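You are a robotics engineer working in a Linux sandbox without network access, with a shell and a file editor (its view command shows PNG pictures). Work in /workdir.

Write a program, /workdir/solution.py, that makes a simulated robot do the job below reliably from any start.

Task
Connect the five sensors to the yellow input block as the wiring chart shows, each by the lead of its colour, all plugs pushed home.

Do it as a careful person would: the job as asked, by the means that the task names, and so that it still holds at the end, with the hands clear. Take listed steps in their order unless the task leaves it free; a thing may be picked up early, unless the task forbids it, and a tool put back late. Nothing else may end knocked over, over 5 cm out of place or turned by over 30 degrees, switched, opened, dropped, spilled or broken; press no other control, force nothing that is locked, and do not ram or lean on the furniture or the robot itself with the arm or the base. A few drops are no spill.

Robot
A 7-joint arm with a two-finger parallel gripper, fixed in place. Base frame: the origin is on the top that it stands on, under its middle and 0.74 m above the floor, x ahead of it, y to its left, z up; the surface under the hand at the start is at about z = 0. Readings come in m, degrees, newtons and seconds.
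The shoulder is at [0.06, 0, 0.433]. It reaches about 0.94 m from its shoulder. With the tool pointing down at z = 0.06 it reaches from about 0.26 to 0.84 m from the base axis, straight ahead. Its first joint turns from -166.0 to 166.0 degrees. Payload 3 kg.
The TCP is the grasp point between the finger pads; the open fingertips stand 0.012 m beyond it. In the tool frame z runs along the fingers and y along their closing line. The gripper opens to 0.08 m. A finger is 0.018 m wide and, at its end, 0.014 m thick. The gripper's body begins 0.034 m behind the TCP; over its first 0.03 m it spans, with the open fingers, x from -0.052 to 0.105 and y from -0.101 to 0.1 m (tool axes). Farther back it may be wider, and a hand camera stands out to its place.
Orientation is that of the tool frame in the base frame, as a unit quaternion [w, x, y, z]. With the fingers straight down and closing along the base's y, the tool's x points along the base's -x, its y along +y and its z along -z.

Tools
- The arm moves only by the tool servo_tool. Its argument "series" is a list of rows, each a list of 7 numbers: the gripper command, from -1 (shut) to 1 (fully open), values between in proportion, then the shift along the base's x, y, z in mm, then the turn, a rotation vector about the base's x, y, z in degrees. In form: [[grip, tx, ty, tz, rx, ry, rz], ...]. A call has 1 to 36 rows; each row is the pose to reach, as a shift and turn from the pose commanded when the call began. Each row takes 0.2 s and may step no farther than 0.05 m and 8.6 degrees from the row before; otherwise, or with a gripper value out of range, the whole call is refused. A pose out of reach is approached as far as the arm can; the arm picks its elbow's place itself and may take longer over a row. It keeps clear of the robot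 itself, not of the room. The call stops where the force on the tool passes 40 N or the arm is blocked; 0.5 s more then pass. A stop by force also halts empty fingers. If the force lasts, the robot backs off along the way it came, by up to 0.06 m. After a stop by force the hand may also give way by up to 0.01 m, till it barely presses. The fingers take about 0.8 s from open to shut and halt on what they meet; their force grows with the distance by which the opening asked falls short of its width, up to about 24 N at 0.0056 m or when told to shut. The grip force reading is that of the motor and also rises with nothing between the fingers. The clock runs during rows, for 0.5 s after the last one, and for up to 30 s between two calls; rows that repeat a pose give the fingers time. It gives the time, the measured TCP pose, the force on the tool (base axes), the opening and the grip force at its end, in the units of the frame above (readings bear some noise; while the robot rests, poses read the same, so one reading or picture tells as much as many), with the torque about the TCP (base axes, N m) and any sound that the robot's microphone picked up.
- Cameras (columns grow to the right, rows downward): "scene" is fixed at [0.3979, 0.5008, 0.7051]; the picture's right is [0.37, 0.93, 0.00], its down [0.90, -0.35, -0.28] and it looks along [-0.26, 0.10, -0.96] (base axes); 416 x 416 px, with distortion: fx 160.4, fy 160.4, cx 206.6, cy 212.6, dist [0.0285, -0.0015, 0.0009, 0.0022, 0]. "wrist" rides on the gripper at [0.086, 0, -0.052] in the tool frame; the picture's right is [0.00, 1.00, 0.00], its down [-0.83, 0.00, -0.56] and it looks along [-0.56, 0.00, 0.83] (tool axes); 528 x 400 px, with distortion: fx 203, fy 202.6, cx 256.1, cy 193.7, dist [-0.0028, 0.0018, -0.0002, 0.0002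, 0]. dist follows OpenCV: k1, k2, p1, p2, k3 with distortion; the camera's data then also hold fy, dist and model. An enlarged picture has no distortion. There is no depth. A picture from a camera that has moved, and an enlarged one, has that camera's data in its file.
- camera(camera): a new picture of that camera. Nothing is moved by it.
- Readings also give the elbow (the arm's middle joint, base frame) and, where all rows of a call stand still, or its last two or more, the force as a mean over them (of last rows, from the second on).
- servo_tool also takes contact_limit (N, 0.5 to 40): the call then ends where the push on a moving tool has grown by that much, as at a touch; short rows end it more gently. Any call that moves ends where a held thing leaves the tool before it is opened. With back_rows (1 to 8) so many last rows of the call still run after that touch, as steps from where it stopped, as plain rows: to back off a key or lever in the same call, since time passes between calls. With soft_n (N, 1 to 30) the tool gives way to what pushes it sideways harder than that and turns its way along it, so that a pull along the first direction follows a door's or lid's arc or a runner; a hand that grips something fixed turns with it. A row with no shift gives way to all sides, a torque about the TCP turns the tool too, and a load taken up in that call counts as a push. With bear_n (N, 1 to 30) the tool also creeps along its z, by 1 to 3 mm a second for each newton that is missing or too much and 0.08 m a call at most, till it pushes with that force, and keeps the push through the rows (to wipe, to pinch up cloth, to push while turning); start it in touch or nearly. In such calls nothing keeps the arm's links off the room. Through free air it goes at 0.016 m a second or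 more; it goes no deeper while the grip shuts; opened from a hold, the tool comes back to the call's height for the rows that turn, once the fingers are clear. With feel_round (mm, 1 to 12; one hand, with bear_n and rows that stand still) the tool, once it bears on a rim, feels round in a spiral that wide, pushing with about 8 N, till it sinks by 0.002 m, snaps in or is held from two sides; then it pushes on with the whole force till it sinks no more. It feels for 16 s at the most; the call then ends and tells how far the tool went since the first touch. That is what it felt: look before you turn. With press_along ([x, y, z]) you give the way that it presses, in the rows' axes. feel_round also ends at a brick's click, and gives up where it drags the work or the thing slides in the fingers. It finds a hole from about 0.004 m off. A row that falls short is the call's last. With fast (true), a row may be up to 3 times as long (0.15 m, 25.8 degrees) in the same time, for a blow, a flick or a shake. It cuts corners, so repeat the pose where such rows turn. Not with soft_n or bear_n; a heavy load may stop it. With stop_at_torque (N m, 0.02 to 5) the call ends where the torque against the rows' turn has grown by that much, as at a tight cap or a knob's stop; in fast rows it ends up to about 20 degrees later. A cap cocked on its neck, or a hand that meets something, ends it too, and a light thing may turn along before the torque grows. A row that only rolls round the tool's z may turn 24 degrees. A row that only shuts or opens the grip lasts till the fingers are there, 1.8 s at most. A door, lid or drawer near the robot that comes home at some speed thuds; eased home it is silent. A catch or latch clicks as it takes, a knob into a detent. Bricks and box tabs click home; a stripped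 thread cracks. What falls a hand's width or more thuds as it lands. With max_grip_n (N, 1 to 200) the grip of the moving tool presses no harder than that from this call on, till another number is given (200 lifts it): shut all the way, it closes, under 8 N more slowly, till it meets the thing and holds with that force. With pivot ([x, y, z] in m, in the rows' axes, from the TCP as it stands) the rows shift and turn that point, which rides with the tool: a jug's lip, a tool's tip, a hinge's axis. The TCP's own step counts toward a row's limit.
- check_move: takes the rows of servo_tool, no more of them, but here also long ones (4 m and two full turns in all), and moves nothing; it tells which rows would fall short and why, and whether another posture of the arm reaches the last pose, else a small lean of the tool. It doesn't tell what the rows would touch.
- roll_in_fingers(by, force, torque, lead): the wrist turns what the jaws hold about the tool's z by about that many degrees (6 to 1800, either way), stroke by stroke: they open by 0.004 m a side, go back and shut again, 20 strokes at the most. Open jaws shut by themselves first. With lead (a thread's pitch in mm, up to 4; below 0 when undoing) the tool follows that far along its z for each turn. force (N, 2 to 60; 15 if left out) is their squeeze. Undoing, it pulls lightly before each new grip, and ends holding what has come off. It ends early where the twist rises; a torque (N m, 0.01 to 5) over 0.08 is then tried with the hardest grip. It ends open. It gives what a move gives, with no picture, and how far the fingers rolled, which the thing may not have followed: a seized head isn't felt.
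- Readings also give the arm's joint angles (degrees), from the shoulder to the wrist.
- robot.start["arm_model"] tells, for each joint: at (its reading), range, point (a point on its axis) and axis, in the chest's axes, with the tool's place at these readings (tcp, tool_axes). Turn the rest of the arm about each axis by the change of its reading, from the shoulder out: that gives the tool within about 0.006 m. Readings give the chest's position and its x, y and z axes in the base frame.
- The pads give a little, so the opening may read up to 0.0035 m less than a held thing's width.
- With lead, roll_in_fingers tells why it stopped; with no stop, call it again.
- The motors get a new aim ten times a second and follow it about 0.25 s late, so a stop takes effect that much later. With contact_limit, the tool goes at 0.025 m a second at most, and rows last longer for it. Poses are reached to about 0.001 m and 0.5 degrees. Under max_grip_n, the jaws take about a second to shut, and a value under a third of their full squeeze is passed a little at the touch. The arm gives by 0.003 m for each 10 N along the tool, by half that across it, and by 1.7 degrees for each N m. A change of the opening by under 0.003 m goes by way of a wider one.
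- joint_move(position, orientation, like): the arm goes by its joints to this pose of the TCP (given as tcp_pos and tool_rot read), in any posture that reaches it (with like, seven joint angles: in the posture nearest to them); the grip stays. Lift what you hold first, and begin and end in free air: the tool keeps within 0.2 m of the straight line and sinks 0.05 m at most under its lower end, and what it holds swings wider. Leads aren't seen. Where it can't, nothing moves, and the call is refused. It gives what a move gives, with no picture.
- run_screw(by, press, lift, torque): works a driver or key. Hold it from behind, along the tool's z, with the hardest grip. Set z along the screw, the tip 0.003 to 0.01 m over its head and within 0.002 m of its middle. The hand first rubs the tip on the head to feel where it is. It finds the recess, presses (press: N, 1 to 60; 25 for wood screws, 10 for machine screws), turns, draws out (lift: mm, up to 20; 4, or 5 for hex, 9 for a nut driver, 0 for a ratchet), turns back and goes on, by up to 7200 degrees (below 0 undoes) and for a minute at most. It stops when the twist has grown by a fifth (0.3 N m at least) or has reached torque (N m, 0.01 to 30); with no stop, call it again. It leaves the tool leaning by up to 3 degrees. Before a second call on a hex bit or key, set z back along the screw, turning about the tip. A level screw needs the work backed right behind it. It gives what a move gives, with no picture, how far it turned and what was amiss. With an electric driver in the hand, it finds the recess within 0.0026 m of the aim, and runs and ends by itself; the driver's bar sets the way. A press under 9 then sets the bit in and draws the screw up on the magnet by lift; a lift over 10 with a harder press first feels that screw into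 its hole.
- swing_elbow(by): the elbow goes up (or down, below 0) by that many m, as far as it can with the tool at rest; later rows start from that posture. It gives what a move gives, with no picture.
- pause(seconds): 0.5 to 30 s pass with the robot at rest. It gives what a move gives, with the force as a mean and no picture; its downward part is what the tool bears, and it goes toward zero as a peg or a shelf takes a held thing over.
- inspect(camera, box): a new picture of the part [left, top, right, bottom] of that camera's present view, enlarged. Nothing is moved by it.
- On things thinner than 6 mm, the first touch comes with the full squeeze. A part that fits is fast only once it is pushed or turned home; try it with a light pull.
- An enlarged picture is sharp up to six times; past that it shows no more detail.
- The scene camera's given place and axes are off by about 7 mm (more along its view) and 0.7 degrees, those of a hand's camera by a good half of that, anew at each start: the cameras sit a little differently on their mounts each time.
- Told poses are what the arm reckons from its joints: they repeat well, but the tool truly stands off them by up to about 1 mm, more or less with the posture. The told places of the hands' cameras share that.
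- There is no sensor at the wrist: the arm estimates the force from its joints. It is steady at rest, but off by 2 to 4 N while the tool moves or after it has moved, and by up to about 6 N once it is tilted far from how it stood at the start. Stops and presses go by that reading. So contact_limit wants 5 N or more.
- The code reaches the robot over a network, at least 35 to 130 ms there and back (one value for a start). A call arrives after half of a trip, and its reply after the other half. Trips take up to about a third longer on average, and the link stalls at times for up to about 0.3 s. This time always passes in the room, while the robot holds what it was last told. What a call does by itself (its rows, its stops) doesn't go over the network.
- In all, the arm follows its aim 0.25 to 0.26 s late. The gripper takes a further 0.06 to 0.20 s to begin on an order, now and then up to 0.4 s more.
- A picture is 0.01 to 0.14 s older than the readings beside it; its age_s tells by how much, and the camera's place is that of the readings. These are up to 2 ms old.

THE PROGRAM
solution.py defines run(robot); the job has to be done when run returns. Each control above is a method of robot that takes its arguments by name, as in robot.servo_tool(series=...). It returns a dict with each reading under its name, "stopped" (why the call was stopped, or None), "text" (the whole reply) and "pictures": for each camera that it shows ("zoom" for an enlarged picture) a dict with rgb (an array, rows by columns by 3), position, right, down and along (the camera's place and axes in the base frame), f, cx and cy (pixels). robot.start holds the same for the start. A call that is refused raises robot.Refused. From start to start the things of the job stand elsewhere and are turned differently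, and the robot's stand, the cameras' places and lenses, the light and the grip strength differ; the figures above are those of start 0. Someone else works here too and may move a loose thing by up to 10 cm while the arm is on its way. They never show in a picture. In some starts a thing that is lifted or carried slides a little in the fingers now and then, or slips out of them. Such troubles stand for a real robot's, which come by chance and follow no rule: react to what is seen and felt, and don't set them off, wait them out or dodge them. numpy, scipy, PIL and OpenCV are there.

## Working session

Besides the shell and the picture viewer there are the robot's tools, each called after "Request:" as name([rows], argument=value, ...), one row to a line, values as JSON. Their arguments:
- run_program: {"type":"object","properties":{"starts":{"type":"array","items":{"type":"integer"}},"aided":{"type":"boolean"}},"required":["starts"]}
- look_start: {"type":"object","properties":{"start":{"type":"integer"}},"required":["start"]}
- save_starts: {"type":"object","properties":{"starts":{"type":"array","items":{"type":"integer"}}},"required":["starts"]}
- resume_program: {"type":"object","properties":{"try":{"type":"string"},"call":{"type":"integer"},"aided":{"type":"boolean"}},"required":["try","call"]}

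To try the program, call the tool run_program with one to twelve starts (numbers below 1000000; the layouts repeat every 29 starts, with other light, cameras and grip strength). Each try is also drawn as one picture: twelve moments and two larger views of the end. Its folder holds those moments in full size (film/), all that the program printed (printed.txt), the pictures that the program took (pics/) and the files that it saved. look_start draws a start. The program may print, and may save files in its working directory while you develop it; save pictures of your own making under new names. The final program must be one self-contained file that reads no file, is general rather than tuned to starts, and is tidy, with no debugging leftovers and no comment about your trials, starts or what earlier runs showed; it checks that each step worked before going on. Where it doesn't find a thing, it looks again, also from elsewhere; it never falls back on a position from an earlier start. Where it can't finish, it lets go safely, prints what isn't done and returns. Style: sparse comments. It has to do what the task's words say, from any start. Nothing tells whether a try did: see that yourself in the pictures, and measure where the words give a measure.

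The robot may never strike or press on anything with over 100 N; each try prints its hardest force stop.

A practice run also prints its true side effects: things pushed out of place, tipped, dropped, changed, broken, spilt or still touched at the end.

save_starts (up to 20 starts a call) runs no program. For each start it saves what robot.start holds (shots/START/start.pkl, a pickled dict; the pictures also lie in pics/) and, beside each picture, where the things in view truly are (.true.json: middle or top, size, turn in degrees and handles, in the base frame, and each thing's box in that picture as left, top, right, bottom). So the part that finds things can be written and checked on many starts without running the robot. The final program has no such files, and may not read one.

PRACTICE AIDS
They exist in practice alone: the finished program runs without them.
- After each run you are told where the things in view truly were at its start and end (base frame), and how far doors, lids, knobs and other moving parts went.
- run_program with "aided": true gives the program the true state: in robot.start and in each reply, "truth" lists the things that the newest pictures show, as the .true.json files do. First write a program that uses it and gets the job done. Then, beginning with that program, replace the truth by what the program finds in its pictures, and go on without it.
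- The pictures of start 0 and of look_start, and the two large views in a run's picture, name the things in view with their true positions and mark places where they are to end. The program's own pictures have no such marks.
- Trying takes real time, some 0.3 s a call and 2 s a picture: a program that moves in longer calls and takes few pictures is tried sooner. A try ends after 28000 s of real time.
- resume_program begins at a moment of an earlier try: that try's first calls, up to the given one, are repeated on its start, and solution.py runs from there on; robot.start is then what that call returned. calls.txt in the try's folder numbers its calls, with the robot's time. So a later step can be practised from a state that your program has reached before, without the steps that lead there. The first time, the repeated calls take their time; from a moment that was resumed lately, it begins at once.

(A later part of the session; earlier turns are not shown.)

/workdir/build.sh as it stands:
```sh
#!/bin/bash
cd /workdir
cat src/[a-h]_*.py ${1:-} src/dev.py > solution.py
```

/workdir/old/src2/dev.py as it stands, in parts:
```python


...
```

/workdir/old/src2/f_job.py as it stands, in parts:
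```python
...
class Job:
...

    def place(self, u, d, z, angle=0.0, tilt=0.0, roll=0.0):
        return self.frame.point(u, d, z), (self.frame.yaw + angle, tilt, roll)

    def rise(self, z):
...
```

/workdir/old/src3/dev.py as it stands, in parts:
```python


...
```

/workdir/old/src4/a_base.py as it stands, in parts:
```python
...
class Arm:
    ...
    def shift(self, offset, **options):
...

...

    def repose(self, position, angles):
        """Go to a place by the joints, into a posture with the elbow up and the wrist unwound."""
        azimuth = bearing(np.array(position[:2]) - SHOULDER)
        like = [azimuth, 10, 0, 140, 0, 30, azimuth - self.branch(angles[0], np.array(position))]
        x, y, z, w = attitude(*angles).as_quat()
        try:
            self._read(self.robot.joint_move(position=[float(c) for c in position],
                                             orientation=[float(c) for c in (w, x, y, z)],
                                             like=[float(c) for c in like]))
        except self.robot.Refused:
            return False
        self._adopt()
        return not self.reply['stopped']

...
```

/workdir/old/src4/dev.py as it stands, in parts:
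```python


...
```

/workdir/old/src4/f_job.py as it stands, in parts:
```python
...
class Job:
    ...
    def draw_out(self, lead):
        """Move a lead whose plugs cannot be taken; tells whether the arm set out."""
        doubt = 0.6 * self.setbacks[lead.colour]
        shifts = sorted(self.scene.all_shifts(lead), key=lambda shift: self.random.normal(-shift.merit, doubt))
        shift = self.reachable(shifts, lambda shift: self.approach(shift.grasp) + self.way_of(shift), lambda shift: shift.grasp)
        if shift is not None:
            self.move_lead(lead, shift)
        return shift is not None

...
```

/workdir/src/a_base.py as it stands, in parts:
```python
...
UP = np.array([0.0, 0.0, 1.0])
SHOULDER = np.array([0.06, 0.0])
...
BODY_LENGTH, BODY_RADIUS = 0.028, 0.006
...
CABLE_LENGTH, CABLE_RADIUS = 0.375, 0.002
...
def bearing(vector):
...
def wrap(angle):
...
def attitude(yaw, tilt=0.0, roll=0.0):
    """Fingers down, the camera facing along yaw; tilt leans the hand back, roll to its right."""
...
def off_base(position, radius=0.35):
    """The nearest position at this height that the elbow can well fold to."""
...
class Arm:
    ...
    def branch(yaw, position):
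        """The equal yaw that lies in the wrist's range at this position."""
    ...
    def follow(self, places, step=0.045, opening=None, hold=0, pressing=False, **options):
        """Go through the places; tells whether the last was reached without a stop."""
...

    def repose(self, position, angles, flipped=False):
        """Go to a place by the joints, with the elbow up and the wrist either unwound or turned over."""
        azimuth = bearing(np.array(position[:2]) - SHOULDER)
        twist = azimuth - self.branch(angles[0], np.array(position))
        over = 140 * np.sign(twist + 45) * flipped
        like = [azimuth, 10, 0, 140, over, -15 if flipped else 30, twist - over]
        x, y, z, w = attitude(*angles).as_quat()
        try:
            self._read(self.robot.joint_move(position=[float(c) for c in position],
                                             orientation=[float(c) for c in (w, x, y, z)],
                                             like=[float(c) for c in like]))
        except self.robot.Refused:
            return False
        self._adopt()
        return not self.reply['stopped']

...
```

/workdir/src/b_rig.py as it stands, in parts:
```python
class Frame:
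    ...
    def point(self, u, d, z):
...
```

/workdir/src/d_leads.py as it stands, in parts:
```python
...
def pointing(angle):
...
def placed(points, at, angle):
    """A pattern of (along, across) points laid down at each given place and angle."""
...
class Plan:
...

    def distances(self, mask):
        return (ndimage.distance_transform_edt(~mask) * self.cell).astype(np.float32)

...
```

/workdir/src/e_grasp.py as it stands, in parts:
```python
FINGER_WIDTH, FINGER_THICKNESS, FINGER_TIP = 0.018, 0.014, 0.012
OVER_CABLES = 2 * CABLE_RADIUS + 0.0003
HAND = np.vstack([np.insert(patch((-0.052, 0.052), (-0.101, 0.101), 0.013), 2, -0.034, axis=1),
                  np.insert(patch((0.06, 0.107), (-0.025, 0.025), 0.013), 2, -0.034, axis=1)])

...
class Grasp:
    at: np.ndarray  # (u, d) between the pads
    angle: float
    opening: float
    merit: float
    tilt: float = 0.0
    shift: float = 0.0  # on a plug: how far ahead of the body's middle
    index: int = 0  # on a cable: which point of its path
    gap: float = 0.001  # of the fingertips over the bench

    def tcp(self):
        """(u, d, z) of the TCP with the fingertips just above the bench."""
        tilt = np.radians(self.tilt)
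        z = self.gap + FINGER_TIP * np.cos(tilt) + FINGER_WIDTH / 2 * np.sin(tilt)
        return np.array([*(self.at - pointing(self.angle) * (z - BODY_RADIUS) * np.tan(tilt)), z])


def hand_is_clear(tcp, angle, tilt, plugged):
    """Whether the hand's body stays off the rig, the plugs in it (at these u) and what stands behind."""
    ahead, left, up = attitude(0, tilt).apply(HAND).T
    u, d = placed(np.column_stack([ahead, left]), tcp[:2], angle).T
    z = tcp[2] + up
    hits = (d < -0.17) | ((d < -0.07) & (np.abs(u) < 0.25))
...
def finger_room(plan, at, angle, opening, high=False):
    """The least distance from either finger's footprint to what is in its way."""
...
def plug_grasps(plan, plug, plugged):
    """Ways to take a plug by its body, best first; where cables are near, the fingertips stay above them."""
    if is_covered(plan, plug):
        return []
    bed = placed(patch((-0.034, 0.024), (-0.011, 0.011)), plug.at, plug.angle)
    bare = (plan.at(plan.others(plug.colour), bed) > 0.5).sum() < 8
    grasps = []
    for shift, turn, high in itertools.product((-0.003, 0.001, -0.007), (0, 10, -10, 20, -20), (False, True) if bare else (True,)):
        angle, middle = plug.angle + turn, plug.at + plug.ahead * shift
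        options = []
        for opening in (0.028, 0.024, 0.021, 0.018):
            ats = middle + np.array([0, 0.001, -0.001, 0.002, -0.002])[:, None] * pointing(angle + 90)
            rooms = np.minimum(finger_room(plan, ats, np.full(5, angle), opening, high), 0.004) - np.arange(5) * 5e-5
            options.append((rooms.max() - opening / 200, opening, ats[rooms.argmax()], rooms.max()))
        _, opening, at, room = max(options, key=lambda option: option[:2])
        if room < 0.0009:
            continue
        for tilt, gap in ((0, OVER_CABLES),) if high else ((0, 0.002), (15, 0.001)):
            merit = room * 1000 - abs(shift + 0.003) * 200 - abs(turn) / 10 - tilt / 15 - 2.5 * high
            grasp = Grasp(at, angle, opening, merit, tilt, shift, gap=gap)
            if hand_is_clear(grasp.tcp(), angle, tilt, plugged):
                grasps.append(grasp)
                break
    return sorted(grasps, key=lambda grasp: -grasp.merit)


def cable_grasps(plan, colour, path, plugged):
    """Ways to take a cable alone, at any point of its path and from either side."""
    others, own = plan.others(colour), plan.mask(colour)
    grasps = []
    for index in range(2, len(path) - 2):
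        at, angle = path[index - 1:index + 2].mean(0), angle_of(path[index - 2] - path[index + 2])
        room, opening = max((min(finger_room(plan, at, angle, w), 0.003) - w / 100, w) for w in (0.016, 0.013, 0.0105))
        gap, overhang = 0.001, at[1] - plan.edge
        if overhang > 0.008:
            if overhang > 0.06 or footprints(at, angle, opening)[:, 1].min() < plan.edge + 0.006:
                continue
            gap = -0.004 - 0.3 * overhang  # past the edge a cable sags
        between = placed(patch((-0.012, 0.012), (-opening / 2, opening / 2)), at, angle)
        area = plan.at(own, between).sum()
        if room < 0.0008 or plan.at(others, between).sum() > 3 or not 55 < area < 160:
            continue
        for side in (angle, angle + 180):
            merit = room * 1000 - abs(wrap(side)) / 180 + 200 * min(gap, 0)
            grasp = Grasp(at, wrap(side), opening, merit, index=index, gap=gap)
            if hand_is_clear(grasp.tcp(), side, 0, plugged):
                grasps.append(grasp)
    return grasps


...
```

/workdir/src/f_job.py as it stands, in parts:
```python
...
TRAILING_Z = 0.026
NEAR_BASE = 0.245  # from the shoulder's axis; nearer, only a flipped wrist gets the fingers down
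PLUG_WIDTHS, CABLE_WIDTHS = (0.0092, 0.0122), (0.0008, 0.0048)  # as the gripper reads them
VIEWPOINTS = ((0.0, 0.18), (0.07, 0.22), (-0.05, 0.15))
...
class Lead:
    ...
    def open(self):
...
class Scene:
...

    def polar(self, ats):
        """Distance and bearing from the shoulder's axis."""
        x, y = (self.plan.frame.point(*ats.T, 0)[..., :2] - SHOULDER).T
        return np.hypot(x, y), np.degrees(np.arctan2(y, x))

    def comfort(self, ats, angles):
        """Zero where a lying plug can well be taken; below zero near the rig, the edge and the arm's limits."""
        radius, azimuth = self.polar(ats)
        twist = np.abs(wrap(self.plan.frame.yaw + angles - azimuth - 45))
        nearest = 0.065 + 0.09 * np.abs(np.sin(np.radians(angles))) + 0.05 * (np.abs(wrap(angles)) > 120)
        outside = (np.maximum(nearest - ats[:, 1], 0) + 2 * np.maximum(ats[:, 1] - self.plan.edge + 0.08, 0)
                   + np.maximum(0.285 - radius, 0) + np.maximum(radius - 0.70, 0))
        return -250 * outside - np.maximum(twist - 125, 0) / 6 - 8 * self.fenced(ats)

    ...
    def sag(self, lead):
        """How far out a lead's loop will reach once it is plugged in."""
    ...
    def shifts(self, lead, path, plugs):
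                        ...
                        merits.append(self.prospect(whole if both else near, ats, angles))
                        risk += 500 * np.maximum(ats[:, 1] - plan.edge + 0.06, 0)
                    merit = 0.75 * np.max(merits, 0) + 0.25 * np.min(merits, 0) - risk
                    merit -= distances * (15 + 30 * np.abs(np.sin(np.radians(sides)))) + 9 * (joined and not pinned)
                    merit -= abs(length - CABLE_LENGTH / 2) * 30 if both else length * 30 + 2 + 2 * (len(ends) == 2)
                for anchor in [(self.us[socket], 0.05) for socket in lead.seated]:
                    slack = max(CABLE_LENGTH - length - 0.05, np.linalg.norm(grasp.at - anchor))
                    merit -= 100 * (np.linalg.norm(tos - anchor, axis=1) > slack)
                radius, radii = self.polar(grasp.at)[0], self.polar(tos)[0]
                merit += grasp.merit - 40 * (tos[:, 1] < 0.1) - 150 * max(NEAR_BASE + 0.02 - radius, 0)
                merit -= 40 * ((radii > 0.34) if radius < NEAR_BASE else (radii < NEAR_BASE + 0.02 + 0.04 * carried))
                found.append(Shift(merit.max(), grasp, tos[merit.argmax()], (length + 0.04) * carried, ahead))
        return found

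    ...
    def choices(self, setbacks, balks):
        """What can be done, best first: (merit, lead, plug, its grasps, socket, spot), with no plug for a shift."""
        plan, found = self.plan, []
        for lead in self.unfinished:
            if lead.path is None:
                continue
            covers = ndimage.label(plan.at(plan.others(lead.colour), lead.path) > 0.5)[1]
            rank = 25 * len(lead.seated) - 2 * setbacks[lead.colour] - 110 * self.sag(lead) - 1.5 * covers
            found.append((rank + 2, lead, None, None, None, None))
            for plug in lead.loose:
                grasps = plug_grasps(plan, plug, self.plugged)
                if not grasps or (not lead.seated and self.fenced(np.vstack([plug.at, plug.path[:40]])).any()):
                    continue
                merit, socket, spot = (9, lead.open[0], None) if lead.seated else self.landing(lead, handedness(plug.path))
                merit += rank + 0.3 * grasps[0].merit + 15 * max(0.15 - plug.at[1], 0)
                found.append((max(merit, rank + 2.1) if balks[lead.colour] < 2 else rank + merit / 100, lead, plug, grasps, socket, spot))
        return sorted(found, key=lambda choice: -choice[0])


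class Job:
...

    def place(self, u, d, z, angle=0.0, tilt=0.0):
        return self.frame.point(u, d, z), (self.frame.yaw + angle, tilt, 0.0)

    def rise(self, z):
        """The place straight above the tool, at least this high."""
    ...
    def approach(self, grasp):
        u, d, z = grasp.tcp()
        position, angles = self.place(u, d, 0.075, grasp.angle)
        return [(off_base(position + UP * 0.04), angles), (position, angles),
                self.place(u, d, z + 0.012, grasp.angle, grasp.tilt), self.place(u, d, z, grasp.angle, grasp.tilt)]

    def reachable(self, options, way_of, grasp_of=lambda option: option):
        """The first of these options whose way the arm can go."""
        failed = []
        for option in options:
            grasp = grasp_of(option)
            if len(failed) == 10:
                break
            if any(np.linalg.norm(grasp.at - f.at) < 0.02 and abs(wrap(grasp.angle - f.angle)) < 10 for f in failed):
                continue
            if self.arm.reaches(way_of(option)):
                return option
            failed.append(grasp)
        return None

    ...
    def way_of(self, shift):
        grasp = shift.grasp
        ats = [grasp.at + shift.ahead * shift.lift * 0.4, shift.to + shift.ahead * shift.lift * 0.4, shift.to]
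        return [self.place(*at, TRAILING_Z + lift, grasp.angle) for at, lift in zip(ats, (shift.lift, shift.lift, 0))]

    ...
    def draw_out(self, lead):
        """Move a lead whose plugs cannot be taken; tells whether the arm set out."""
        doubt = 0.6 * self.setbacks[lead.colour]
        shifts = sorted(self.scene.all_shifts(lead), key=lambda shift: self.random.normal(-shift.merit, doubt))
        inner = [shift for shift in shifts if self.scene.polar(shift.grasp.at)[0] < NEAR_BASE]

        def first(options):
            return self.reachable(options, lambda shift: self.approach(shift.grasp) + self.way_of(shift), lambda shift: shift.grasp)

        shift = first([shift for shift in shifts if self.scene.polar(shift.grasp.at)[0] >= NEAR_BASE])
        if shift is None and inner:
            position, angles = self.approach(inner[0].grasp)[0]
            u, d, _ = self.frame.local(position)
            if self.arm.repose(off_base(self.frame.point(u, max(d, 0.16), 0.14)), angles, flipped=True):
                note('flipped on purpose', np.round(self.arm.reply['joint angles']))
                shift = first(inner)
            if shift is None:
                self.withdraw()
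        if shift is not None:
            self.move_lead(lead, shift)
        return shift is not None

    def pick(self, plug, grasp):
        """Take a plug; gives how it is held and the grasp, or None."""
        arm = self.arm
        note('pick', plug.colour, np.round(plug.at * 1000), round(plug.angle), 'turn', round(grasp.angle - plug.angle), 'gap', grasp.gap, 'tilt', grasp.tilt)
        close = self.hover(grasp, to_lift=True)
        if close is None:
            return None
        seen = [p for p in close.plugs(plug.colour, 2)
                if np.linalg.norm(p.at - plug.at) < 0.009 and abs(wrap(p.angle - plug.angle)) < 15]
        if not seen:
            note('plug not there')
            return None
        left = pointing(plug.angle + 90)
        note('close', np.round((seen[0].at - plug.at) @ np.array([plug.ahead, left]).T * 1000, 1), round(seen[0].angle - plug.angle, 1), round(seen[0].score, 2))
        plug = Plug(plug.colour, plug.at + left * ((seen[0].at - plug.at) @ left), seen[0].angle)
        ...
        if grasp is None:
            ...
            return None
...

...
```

```bash
cd /workdir && cp -r src old/src5 && python3 - <<'EOF'
import re
def sub(f,a,b):
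    s=open(f).read(); assert s.count(a)==1,(f,a,s.count(a)); open(f,'w').write(s.replace(a,b))
A,D,E,F='src/a_base.py','src/d_leads.py','src/e_grasp.py','src/f_job.py'
sub(A,'''    def repose(self, position, angles, flipped=False):
        """Go to a place by the joints, with the elbow up and the wrist either unwound or turned over."""
        azimuth = bearing(np.array(position[:2]) - SHOULDER)
        twist = azimuth - self.branch(angles[0], np.array(position))
        over = 140 * np.sign(twist + 45) * flipped
        like = [azimuth, 10, 0, 140, over, -15 if flipped else 30, twist - over]
''','''    def repose(self, position, angles):
        """Go to a place by the joints, with the elbow up and the wrist unwound."""
        azimuth = bearing(np.array(position[:2]) - SHOULDER)
        like = [azimuth, 10, 0, 140, 0, 30, azimuth - self.branch(angles[0], np.array(position))]
''')
sub(D,'''    def distances(self, mask):
''','''    def polar(self, ats):
        """The distance from the shoulder's axis, and the angle that points away from it."""
        x, y = (self.frame.point(*ats.T, 0)[..., :2] - SHOULDER).T
        return np.hypot(x, y), np.degrees(np.arctan2(y, x)) - self.frame.yaw

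    def distances(self, mask):
''')
sub(F,'''    def polar(self, ats):
        """Distance and bearing from the shoulder's axis."""
        x, y = (self.plan.frame.point(*ats.T, 0)[..., :2] - SHOULDER).T
        return np.hypot(x, y), np.degrees(np.arctan2(y, x))

''','')
sub(F,'''        radius, azimuth = self.polar(ats)
        twist = np.abs(wrap(self.plan.frame.yaw + angles - azimuth - 45))
''','''        radius, outward = self.plan.polar(ats)
        twist = np.abs(wrap(angles - outward - 45))
''')
sub(F,'''NEAR_BASE = 0.245  # from the shoulder's axis; nearer, only a flipped wrist gets the fingers down
''','')
sub(E,'''OVER_CABLES = 2 * CABLE_RADIUS + 0.0003
''','''OVER_CABLES = 2 * CABLE_RADIUS + 0.0003
NEAR_BASE = 0.245  # from the shoulder's axis; nearer, the hand has to lean away from the robot
''')
sub(E,'''    tilt: float = 0.0
    shift''','''    tilt: float = 0.0
    roll: float = 0.0
    shift''')
sub(E,'''        tilt = np.radians(self.tilt)
        z = self.gap + FINGER_TIP * np.cos(tilt) + FINGER_WIDTH / 2 * np.sin(tilt)
        return np.array([*(self.at - pointing(self.angle) * (z - BODY_RADIUS) * np.tan(tilt)), z])


def hand_is_clear(tcp, angle, tilt, plugged):
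    """Whether the hand's body stays off the rig, the plugs in it (at these u) and what stands behind."""
    ahead, left, up = attitude(0, tilt).apply(HAND).T
    u, d = placed(np.column_stack([ahead, left]), tcp[:2], angle).T
''','''        tilt, roll = np.radians([self.tilt, self.roll])
        z = (self.gap + FINGER_TIP * np.cos(tilt) + FINGER_WIDTH / 2 * abs(np.sin(tilt))
             + (self.opening / 2 + FINGER_THICKNESS) * abs(np.sin(roll)))
        lean = pointing(self.angle) * np.tan(tilt) + pointing(self.angle + 90) * np.tan(roll)
        return np.array([*(self.at - lean * (z - BODY_RADIUS)), z])


def hand_is_clear(grasp, plugged):
    """Whether the hand's body stays off the rig, the plugs in it (at these u) and what stands behind."""
    tcp = grasp.tcp()
    ahead, left, up = attitude(0, grasp.tilt, grasp.roll).apply(HAND).T
    u, d = placed(np.column_stack([ahead, left]), tcp[:2], grasp.angle).T
''')
sub(E,'''        for tilt, gap in ((0, OVER_CABLES),) if high else ((0, 0.002), (15, 0.001)):
            merit = room * 1000 - abs(shift + 0.003) * 200 - abs(turn) / 10 - tilt / 15 - 2.5 * high
            grasp = Grasp(at, angle, opening, merit, tilt, shift, gap=gap)
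            if hand_is_clear(grasp.tcp(), angle, tilt, plugged):
                grasps.append(grasp)
                break
''','''        merit = room * 1000 - abs(shift + 0.003) * 200 - abs(turn) / 10 - 2.5 * high
        leans = [(0, 0, OVER_CABLES)] if high else [(0, 0, 0.002), (15, 0, 0.001)]
        if radius < NEAR_BASE and not high:
            leans = [(0, 10 * np.sign(wrap(angle - outward)), 0.0007), (-15, 0, 0.001)]
            merit += 2
        for tilt, roll, gap in leans:
            grasp = Grasp(at, angle, opening, merit - abs(tilt) / 15, tilt, roll, shift, gap=gap)
            if hand_is_clear(grasp, plugged):
                grasps.append(grasp)
                if radius >= NEAR_BASE:
                    break
''')
sub(E,'''    grasps = []
    for shift, turn, high''','''    radius, outward = plan.polar(plug.at)
    grasps = []
    for shift, turn, high''')
sub(E,'''        for side in (angle, angle + 180):
            merit = room * 1000 - abs(wrap(side)) / 180 + 200 * min(gap, 0)
            grasp = Grasp(at, wrap(side), opening, merit, index=index, gap=gap)
            if hand_is_clear(grasp.tcp(), side, 0, plugged):
                grasps.append(grasp)
''','''        radius, outward = plan.polar(at)
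        for side in (angle, angle + 180):
            grasp = Grasp(at, wrap(side), opening, room * 1000 - abs(wrap(side)) / 180 + 200 * min(gap, 0), index=index, gap=gap)
            if radius < NEAR_BASE:
                askew = wrap(outward - side)
                if abs(askew) > 75:
                    continue
                grasp.angle += np.clip(askew, -25, 25)
                grasp.tilt, grasp.opening, grasp.gap = -28, 0.022, 0.0005
                if finger_room(plan, at, grasp.angle, grasp.opening) < 0.0008:
                    continue
            if hand_is_clear(grasp, plugged):
                grasps.append(grasp)
''')
sub(F,"radius, radii = self.polar(grasp.at)[0], self.polar(tos)[0]","radius, radii = plan.polar(grasp.at)[0], plan.polar(tos)[0]")
sub(F,"merit -= 40 * ((radii > 0.34) if radius < NEAR_BASE else (radii < NEAR_BASE + 0.02 + 0.04 * carried))","merit -= 40 * (radii < NEAR_BASE + 0.02 + 0.04 * carried)")
sub(F,'''            rank = 25 * len(lead.seated) - 2 * setbacks[lead.colour] - 110 * self.sag(lead) - 1.5 * covers
''','''            cramped = plan.polar(lead.path)[0].max() < NEAR_BASE + 0.01  # hard to draw out once a loop hangs over it
            rank = 25 * len(lead.seated) - 2 * setbacks[lead.colour] - 110 * self.sag(lead) - 1.5 * covers + 10 * cramped
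''')
sub(F,'''    def place(self, u, d, z, angle=0.0, tilt=0.0):
        return self.frame.point(u, d, z), (self.frame.yaw + angle, tilt, 0.0)
''','''    def place(self, u, d, z, angle=0.0, tilt=0.0, roll=0.0):
        return self.frame.point(u, d, z), (self.frame.yaw + angle, tilt, roll)
''')
sub(F,'''        position, angles = self.place(u, d, 0.075, grasp.angle)
        return [(off_base(position + UP * 0.04), angles), (position, angles),
                self.place(u, d, z + 0.012, grasp.angle, grasp.tilt), self.place(u, d, z, grasp.angle, grasp.tilt)]
''','''        position, angles = self.place(u, d, 0.075, grasp.angle, min(grasp.tilt, 0), grasp.roll)
        return [(off_base(position + UP * 0.04), angles), (position, angles),
                *(self.place(u, d, z + height, grasp.angle, grasp.tilt, grasp.roll) for height in (0.012, 0))]
''')
sub(F,'''            if any(np.linalg.norm(grasp.at - f.at) < 0.02 and abs(wrap(grasp.angle - f.angle)) < 10 for f in failed):
''','''            if any(np.linalg.norm(grasp.at - f.at) < 0.02 and abs(wrap(grasp.angle - f.angle)) < 9
                   and (grasp.tilt, grasp.roll) == (f.tilt, f.roll) for f in failed):
''')
sub(F,"        return [self.place(*at, TRAILING_Z + lift, grasp.angle) for at","        return [self.place(*at, TRAILING_Z + lift, grasp.angle, grasp.tilt) for at")
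s=open(F).read()
a=s.index("        inner = [shift for shift in shifts"); b=s.index("        if shift is not None:\n            self.move_lead")
s=s[:a]+"        shift = self.reachable(shifts, lambda shift: self.approach(shift.grasp) + self.way_of(shift), lambda shift: shift.grasp)\n"+s[b:]
open(F,'w').write(s)
sub(F,'''        u, d, z = grasp.tcp()
        self.arm.follow([self.rise(0.10), self.place(u, d, 0.10, grasp.angle, grasp.tilt),
                         self.place(u, d, z + 0.012, grasp.angle, grasp.tilt)], step=0.025)
''','''        position, angles = self.approach(grasp)[2]
        self.arm.follow([self.rise(0.10), (position + UP * 0.075, angles), (position, angles)], step=0.025)
''')
sub(F,"'gap', grasp.gap, 'tilt', grasp.tilt)\n        close","'gap', grasp.gap, 'tilt', grasp.tilt, 'roll', grasp.roll)\n        close")
sub(F,"'gap', grasp.gap, 'tilt', grasp.tilt)\n        if not","'gap', grasp.gap, 'tilt', grasp.tilt, 'roll', grasp.roll)\n        if not")
EOF
grep -n "polar\|hand_is_clear" src/*.py tmp/d11.py; ./build.sh; python3 tmp/dry2.py 024_start56 24 329; cat tmp/d11.py
```

```text
src/d_leads.py:101:    def polar(self, ats):
src/e_grasp.py:29:def hand_is_clear(grasp, plugged):
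src/e_grasp.py:66:    radius, outward = plan.polar(plug.at)
src/e_grasp.py:85:            if hand_is_clear(grasp, plugged):
src/e_grasp.py:108:        radius, outward = plan.polar(at)
src/e_grasp.py:119:            if hand_is_clear(grasp, plugged):
src/f_job.py:85:        radius, outward = self.plan.polar(ats)
src/f_job.py:161:                radius, radii = plan.polar(grasp.at)[0], plan.polar(tos)[0]
src/f_job.py:180:            cramped = plan.polar(lead.path)[0].max() < NEAR_BASE + 0.01  # hard to draw out once a loop hangs over it
    look [('r', [], [(93, 87, -13), (54, 70, -18)]), ('o', [], [(-105, 71, 6), (-147, 76, 6)]), ('y', [], [(-225, 66, -22), (-264, 49, -22)]), ('b', [], [(181, 62, 17), (141, 74, 16)]), ('w', [], [(-29, 110, 15), (13, 107, 17)])]
    choices [(np.float64(5.2), 'y', True), (np.float64(4.5), 'y', True), (np.float64(-0.9), 'b', True), (np.float64(-1.4), 'y', False), (np.float64(-3.2), 'b', True), (np.float64(-7.3), 'o', True)]
    CONNECT yellow [-264.   49.] gap 0.0043 side 1 1 [129. 175.]
    look [('y', [], [(-264, 49, -22), (-225, 65, -22)])]
    choices [(np.float64(-1.4), 'y', False)]
    DRAG yellow 8 [-248.  125.] [-125.  276.] 0.0 -21.2
import sys; sys.path.insert(0,'.'); sys.path.insert(0,'tmp')
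from dry2 import *
S.note=lambda *a:None
for a in sys.argv[1:]:
    run,i=a.split(':'); i=int(i)
    j=job_at(run,i); j.look((0,0.18)); sc=j.scene; p=sc.plan
    print(run,i,'edge',round(p.edge,3))
    for l in sc.unfinished:
        print(l.colour,len(l.loose), None if l.path is None else (len(l.path), np.round(l.path[::12]*1000).astype(int).tolist()))
        for path in ([q.path for q in l.loose] or [l.path]):
            if path is None: continue
            print('  grasps',sorted({g.index for g in S.cable_grasps(p,l.colour,path,sc.plugged)}))
        print('  shifts',[(s.grasp.index,round(float(s.merit),1)) for s in sc.all_shifts(l)][:14])
```

```bash
cd /workdir && python3 res.py 024_start56
```

```text
(no output)
```

Request:
resume_program(try="024_start56", call=325)

```text
start 56: the program ran to its end; ended at 499 s after 83 calls; force stops 0; side effects: none; picture: runs/029_start56/film.png
truly, at the start (base frame, m): red lead middle [0.503, 0.013, 0.002]; red plug middle [0.519, 0.129, 0.006], turned -18.0 degrees; red plug middle [0.558, 0.112, 0.006], turned -13.0 degrees; yellow lead middle [0.177, 0.038, 0.002]; blue lead middle [0.659, 0.023, 0.002]; blue plug middle [0.606, 0.125, 0.006], turned 17.0 degrees; blue plug middle [0.646, 0.138, 0.006], turned 17.0 degrees; white lead middle [0.481, -0.02, 0.005]; white plug middle [0.436, 0.09, 0.006], turned 16.0 degrees; white plug middle [0.478, 0.092, 0.007], turned 17.0 degrees; orange lead middle [0.351, 0.012, 0.002]; orange plug middle [0.318, 0.123, 0.006], turned 6.0 degrees; orange plug middle [0.36, 0.128, 0.006], turned 6.0 degrees; wiring chart middle [0.461, 0.334, 0.145], turned 0.0 degrees
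truly, at the end (base frame, m): red lead middle [0.394, 0.107, 0.028]; red plug middle [0.245, 0.186, 0.044], turned 1.0 degrees; red plug middle [0.54, 0.186, 0.045], turned 0.0 degrees; yellow lead middle [0.433, 0.104, 0.031]; yellow plug middle [0.29, 0.186, 0.045], turned 0.0 degrees; yellow plug middle [0.575, 0.186, 0.045], turned 0.0 degrees; blue lead middle [0.49, 0.118, 0.024]; blue plug middle [0.335, 0.186, 0.045], turned 0.0 degrees; blue plug middle [0.645, 0.186, 0.045], turned 0.0 degrees; white lead middle [0.44, 0.079, 0.019]; white plug middle [0.38, 0.186, 0.045], turned 0.0 degrees; white plug middle [0.505, 0.186, 0.045], turned 0.0 degrees; orange lead middle [0.515, 0.083, 0.023]; orange plug middle [0.425, 0.186, 0.045], turned 0.0 degrees; orange plug middle [0.61, 0.186, 0.045], turned 0.0 degrees; wiring chart middle [0.461, 0.334, 0.145], turned 0.0 degrees
All five leads are connected and all ten plugs are home.
setbacks [0.0, 0.0, 0.5, 0.0, 0.0]
```

```bash
cd /workdir && cat runs/029_start56/notes.txt | sed 's/np.float64//g' | cut -c1-200
```

```text
7 look [('y', [], [(-264, 49, -23), (-225, 66, -23)])]
7 choices [((-1.4), 'y', False)]
8 drag yellow index 8 [-247.  126.] -45 to [-123.  276.] lift 0.0 merit -20.7
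12 down -0.3 F 3.1
13 closed 0.0024
23 look [('y', [], [(-83, 233, -73), (-258, 78, 7)])]
23 choices [((-7.1), 'y', True), ((-12.4), 'y', False)]
24 pick yellow [-83. 233.] -73 turn 0 gap 0.0043 tilt 0 roll 0
26 close [4.9 0.1] 0.1 1.58
27 regrasp turn 0 gap 0.002 tilt 0 roll 0
29 down -0.2 F -1.2
30 closed 0.0107
30 hang [-254.  140.] spot [-144.  190.] socket 7 side -1
39 carry to 7 roll 0
41 pushed [] [0.2 3.9 0.3] [ -0.4 -10.2   1.4] 0.0107
42 bore ['snap'] [0.1 2.2 0. ] [ -2.1 -22.9   4. ] 0.0107
52 look [('y', [7], [(-124, 208, 90)])]
52 choices [((20.8), 'y', True), ((12.6), 'y', False)]
53 pick yellow [-124.  208.] 90 turn 0 gap 0.002 tilt 0 roll 0
55 close [1. 0.] 0.0 1.6
56 regrasp turn 0 gap 0.002 tilt 0 roll 0
58 down 1.1 F 0.6
59 closed 0.0108
62 carry to 1 roll 0
64 pushed [] [ 0.4  3.1 -0. ] [ 2.4 -8.   0.1] 0.0108
65 bore ['snap'] [ 0.2 -2.  -0.1] [  2.8 -27.    2.5] 0.0108
76 look []
78 gaps [ 0.6 -0.5 -0.4 -0.5 -0.7]
80 gaps [ 0.   0.  -0.1  0.1 -0.2]
```

```bash
cd /workdir && ./build.sh && cp -r src old/src6
```

```text
(no output)
```

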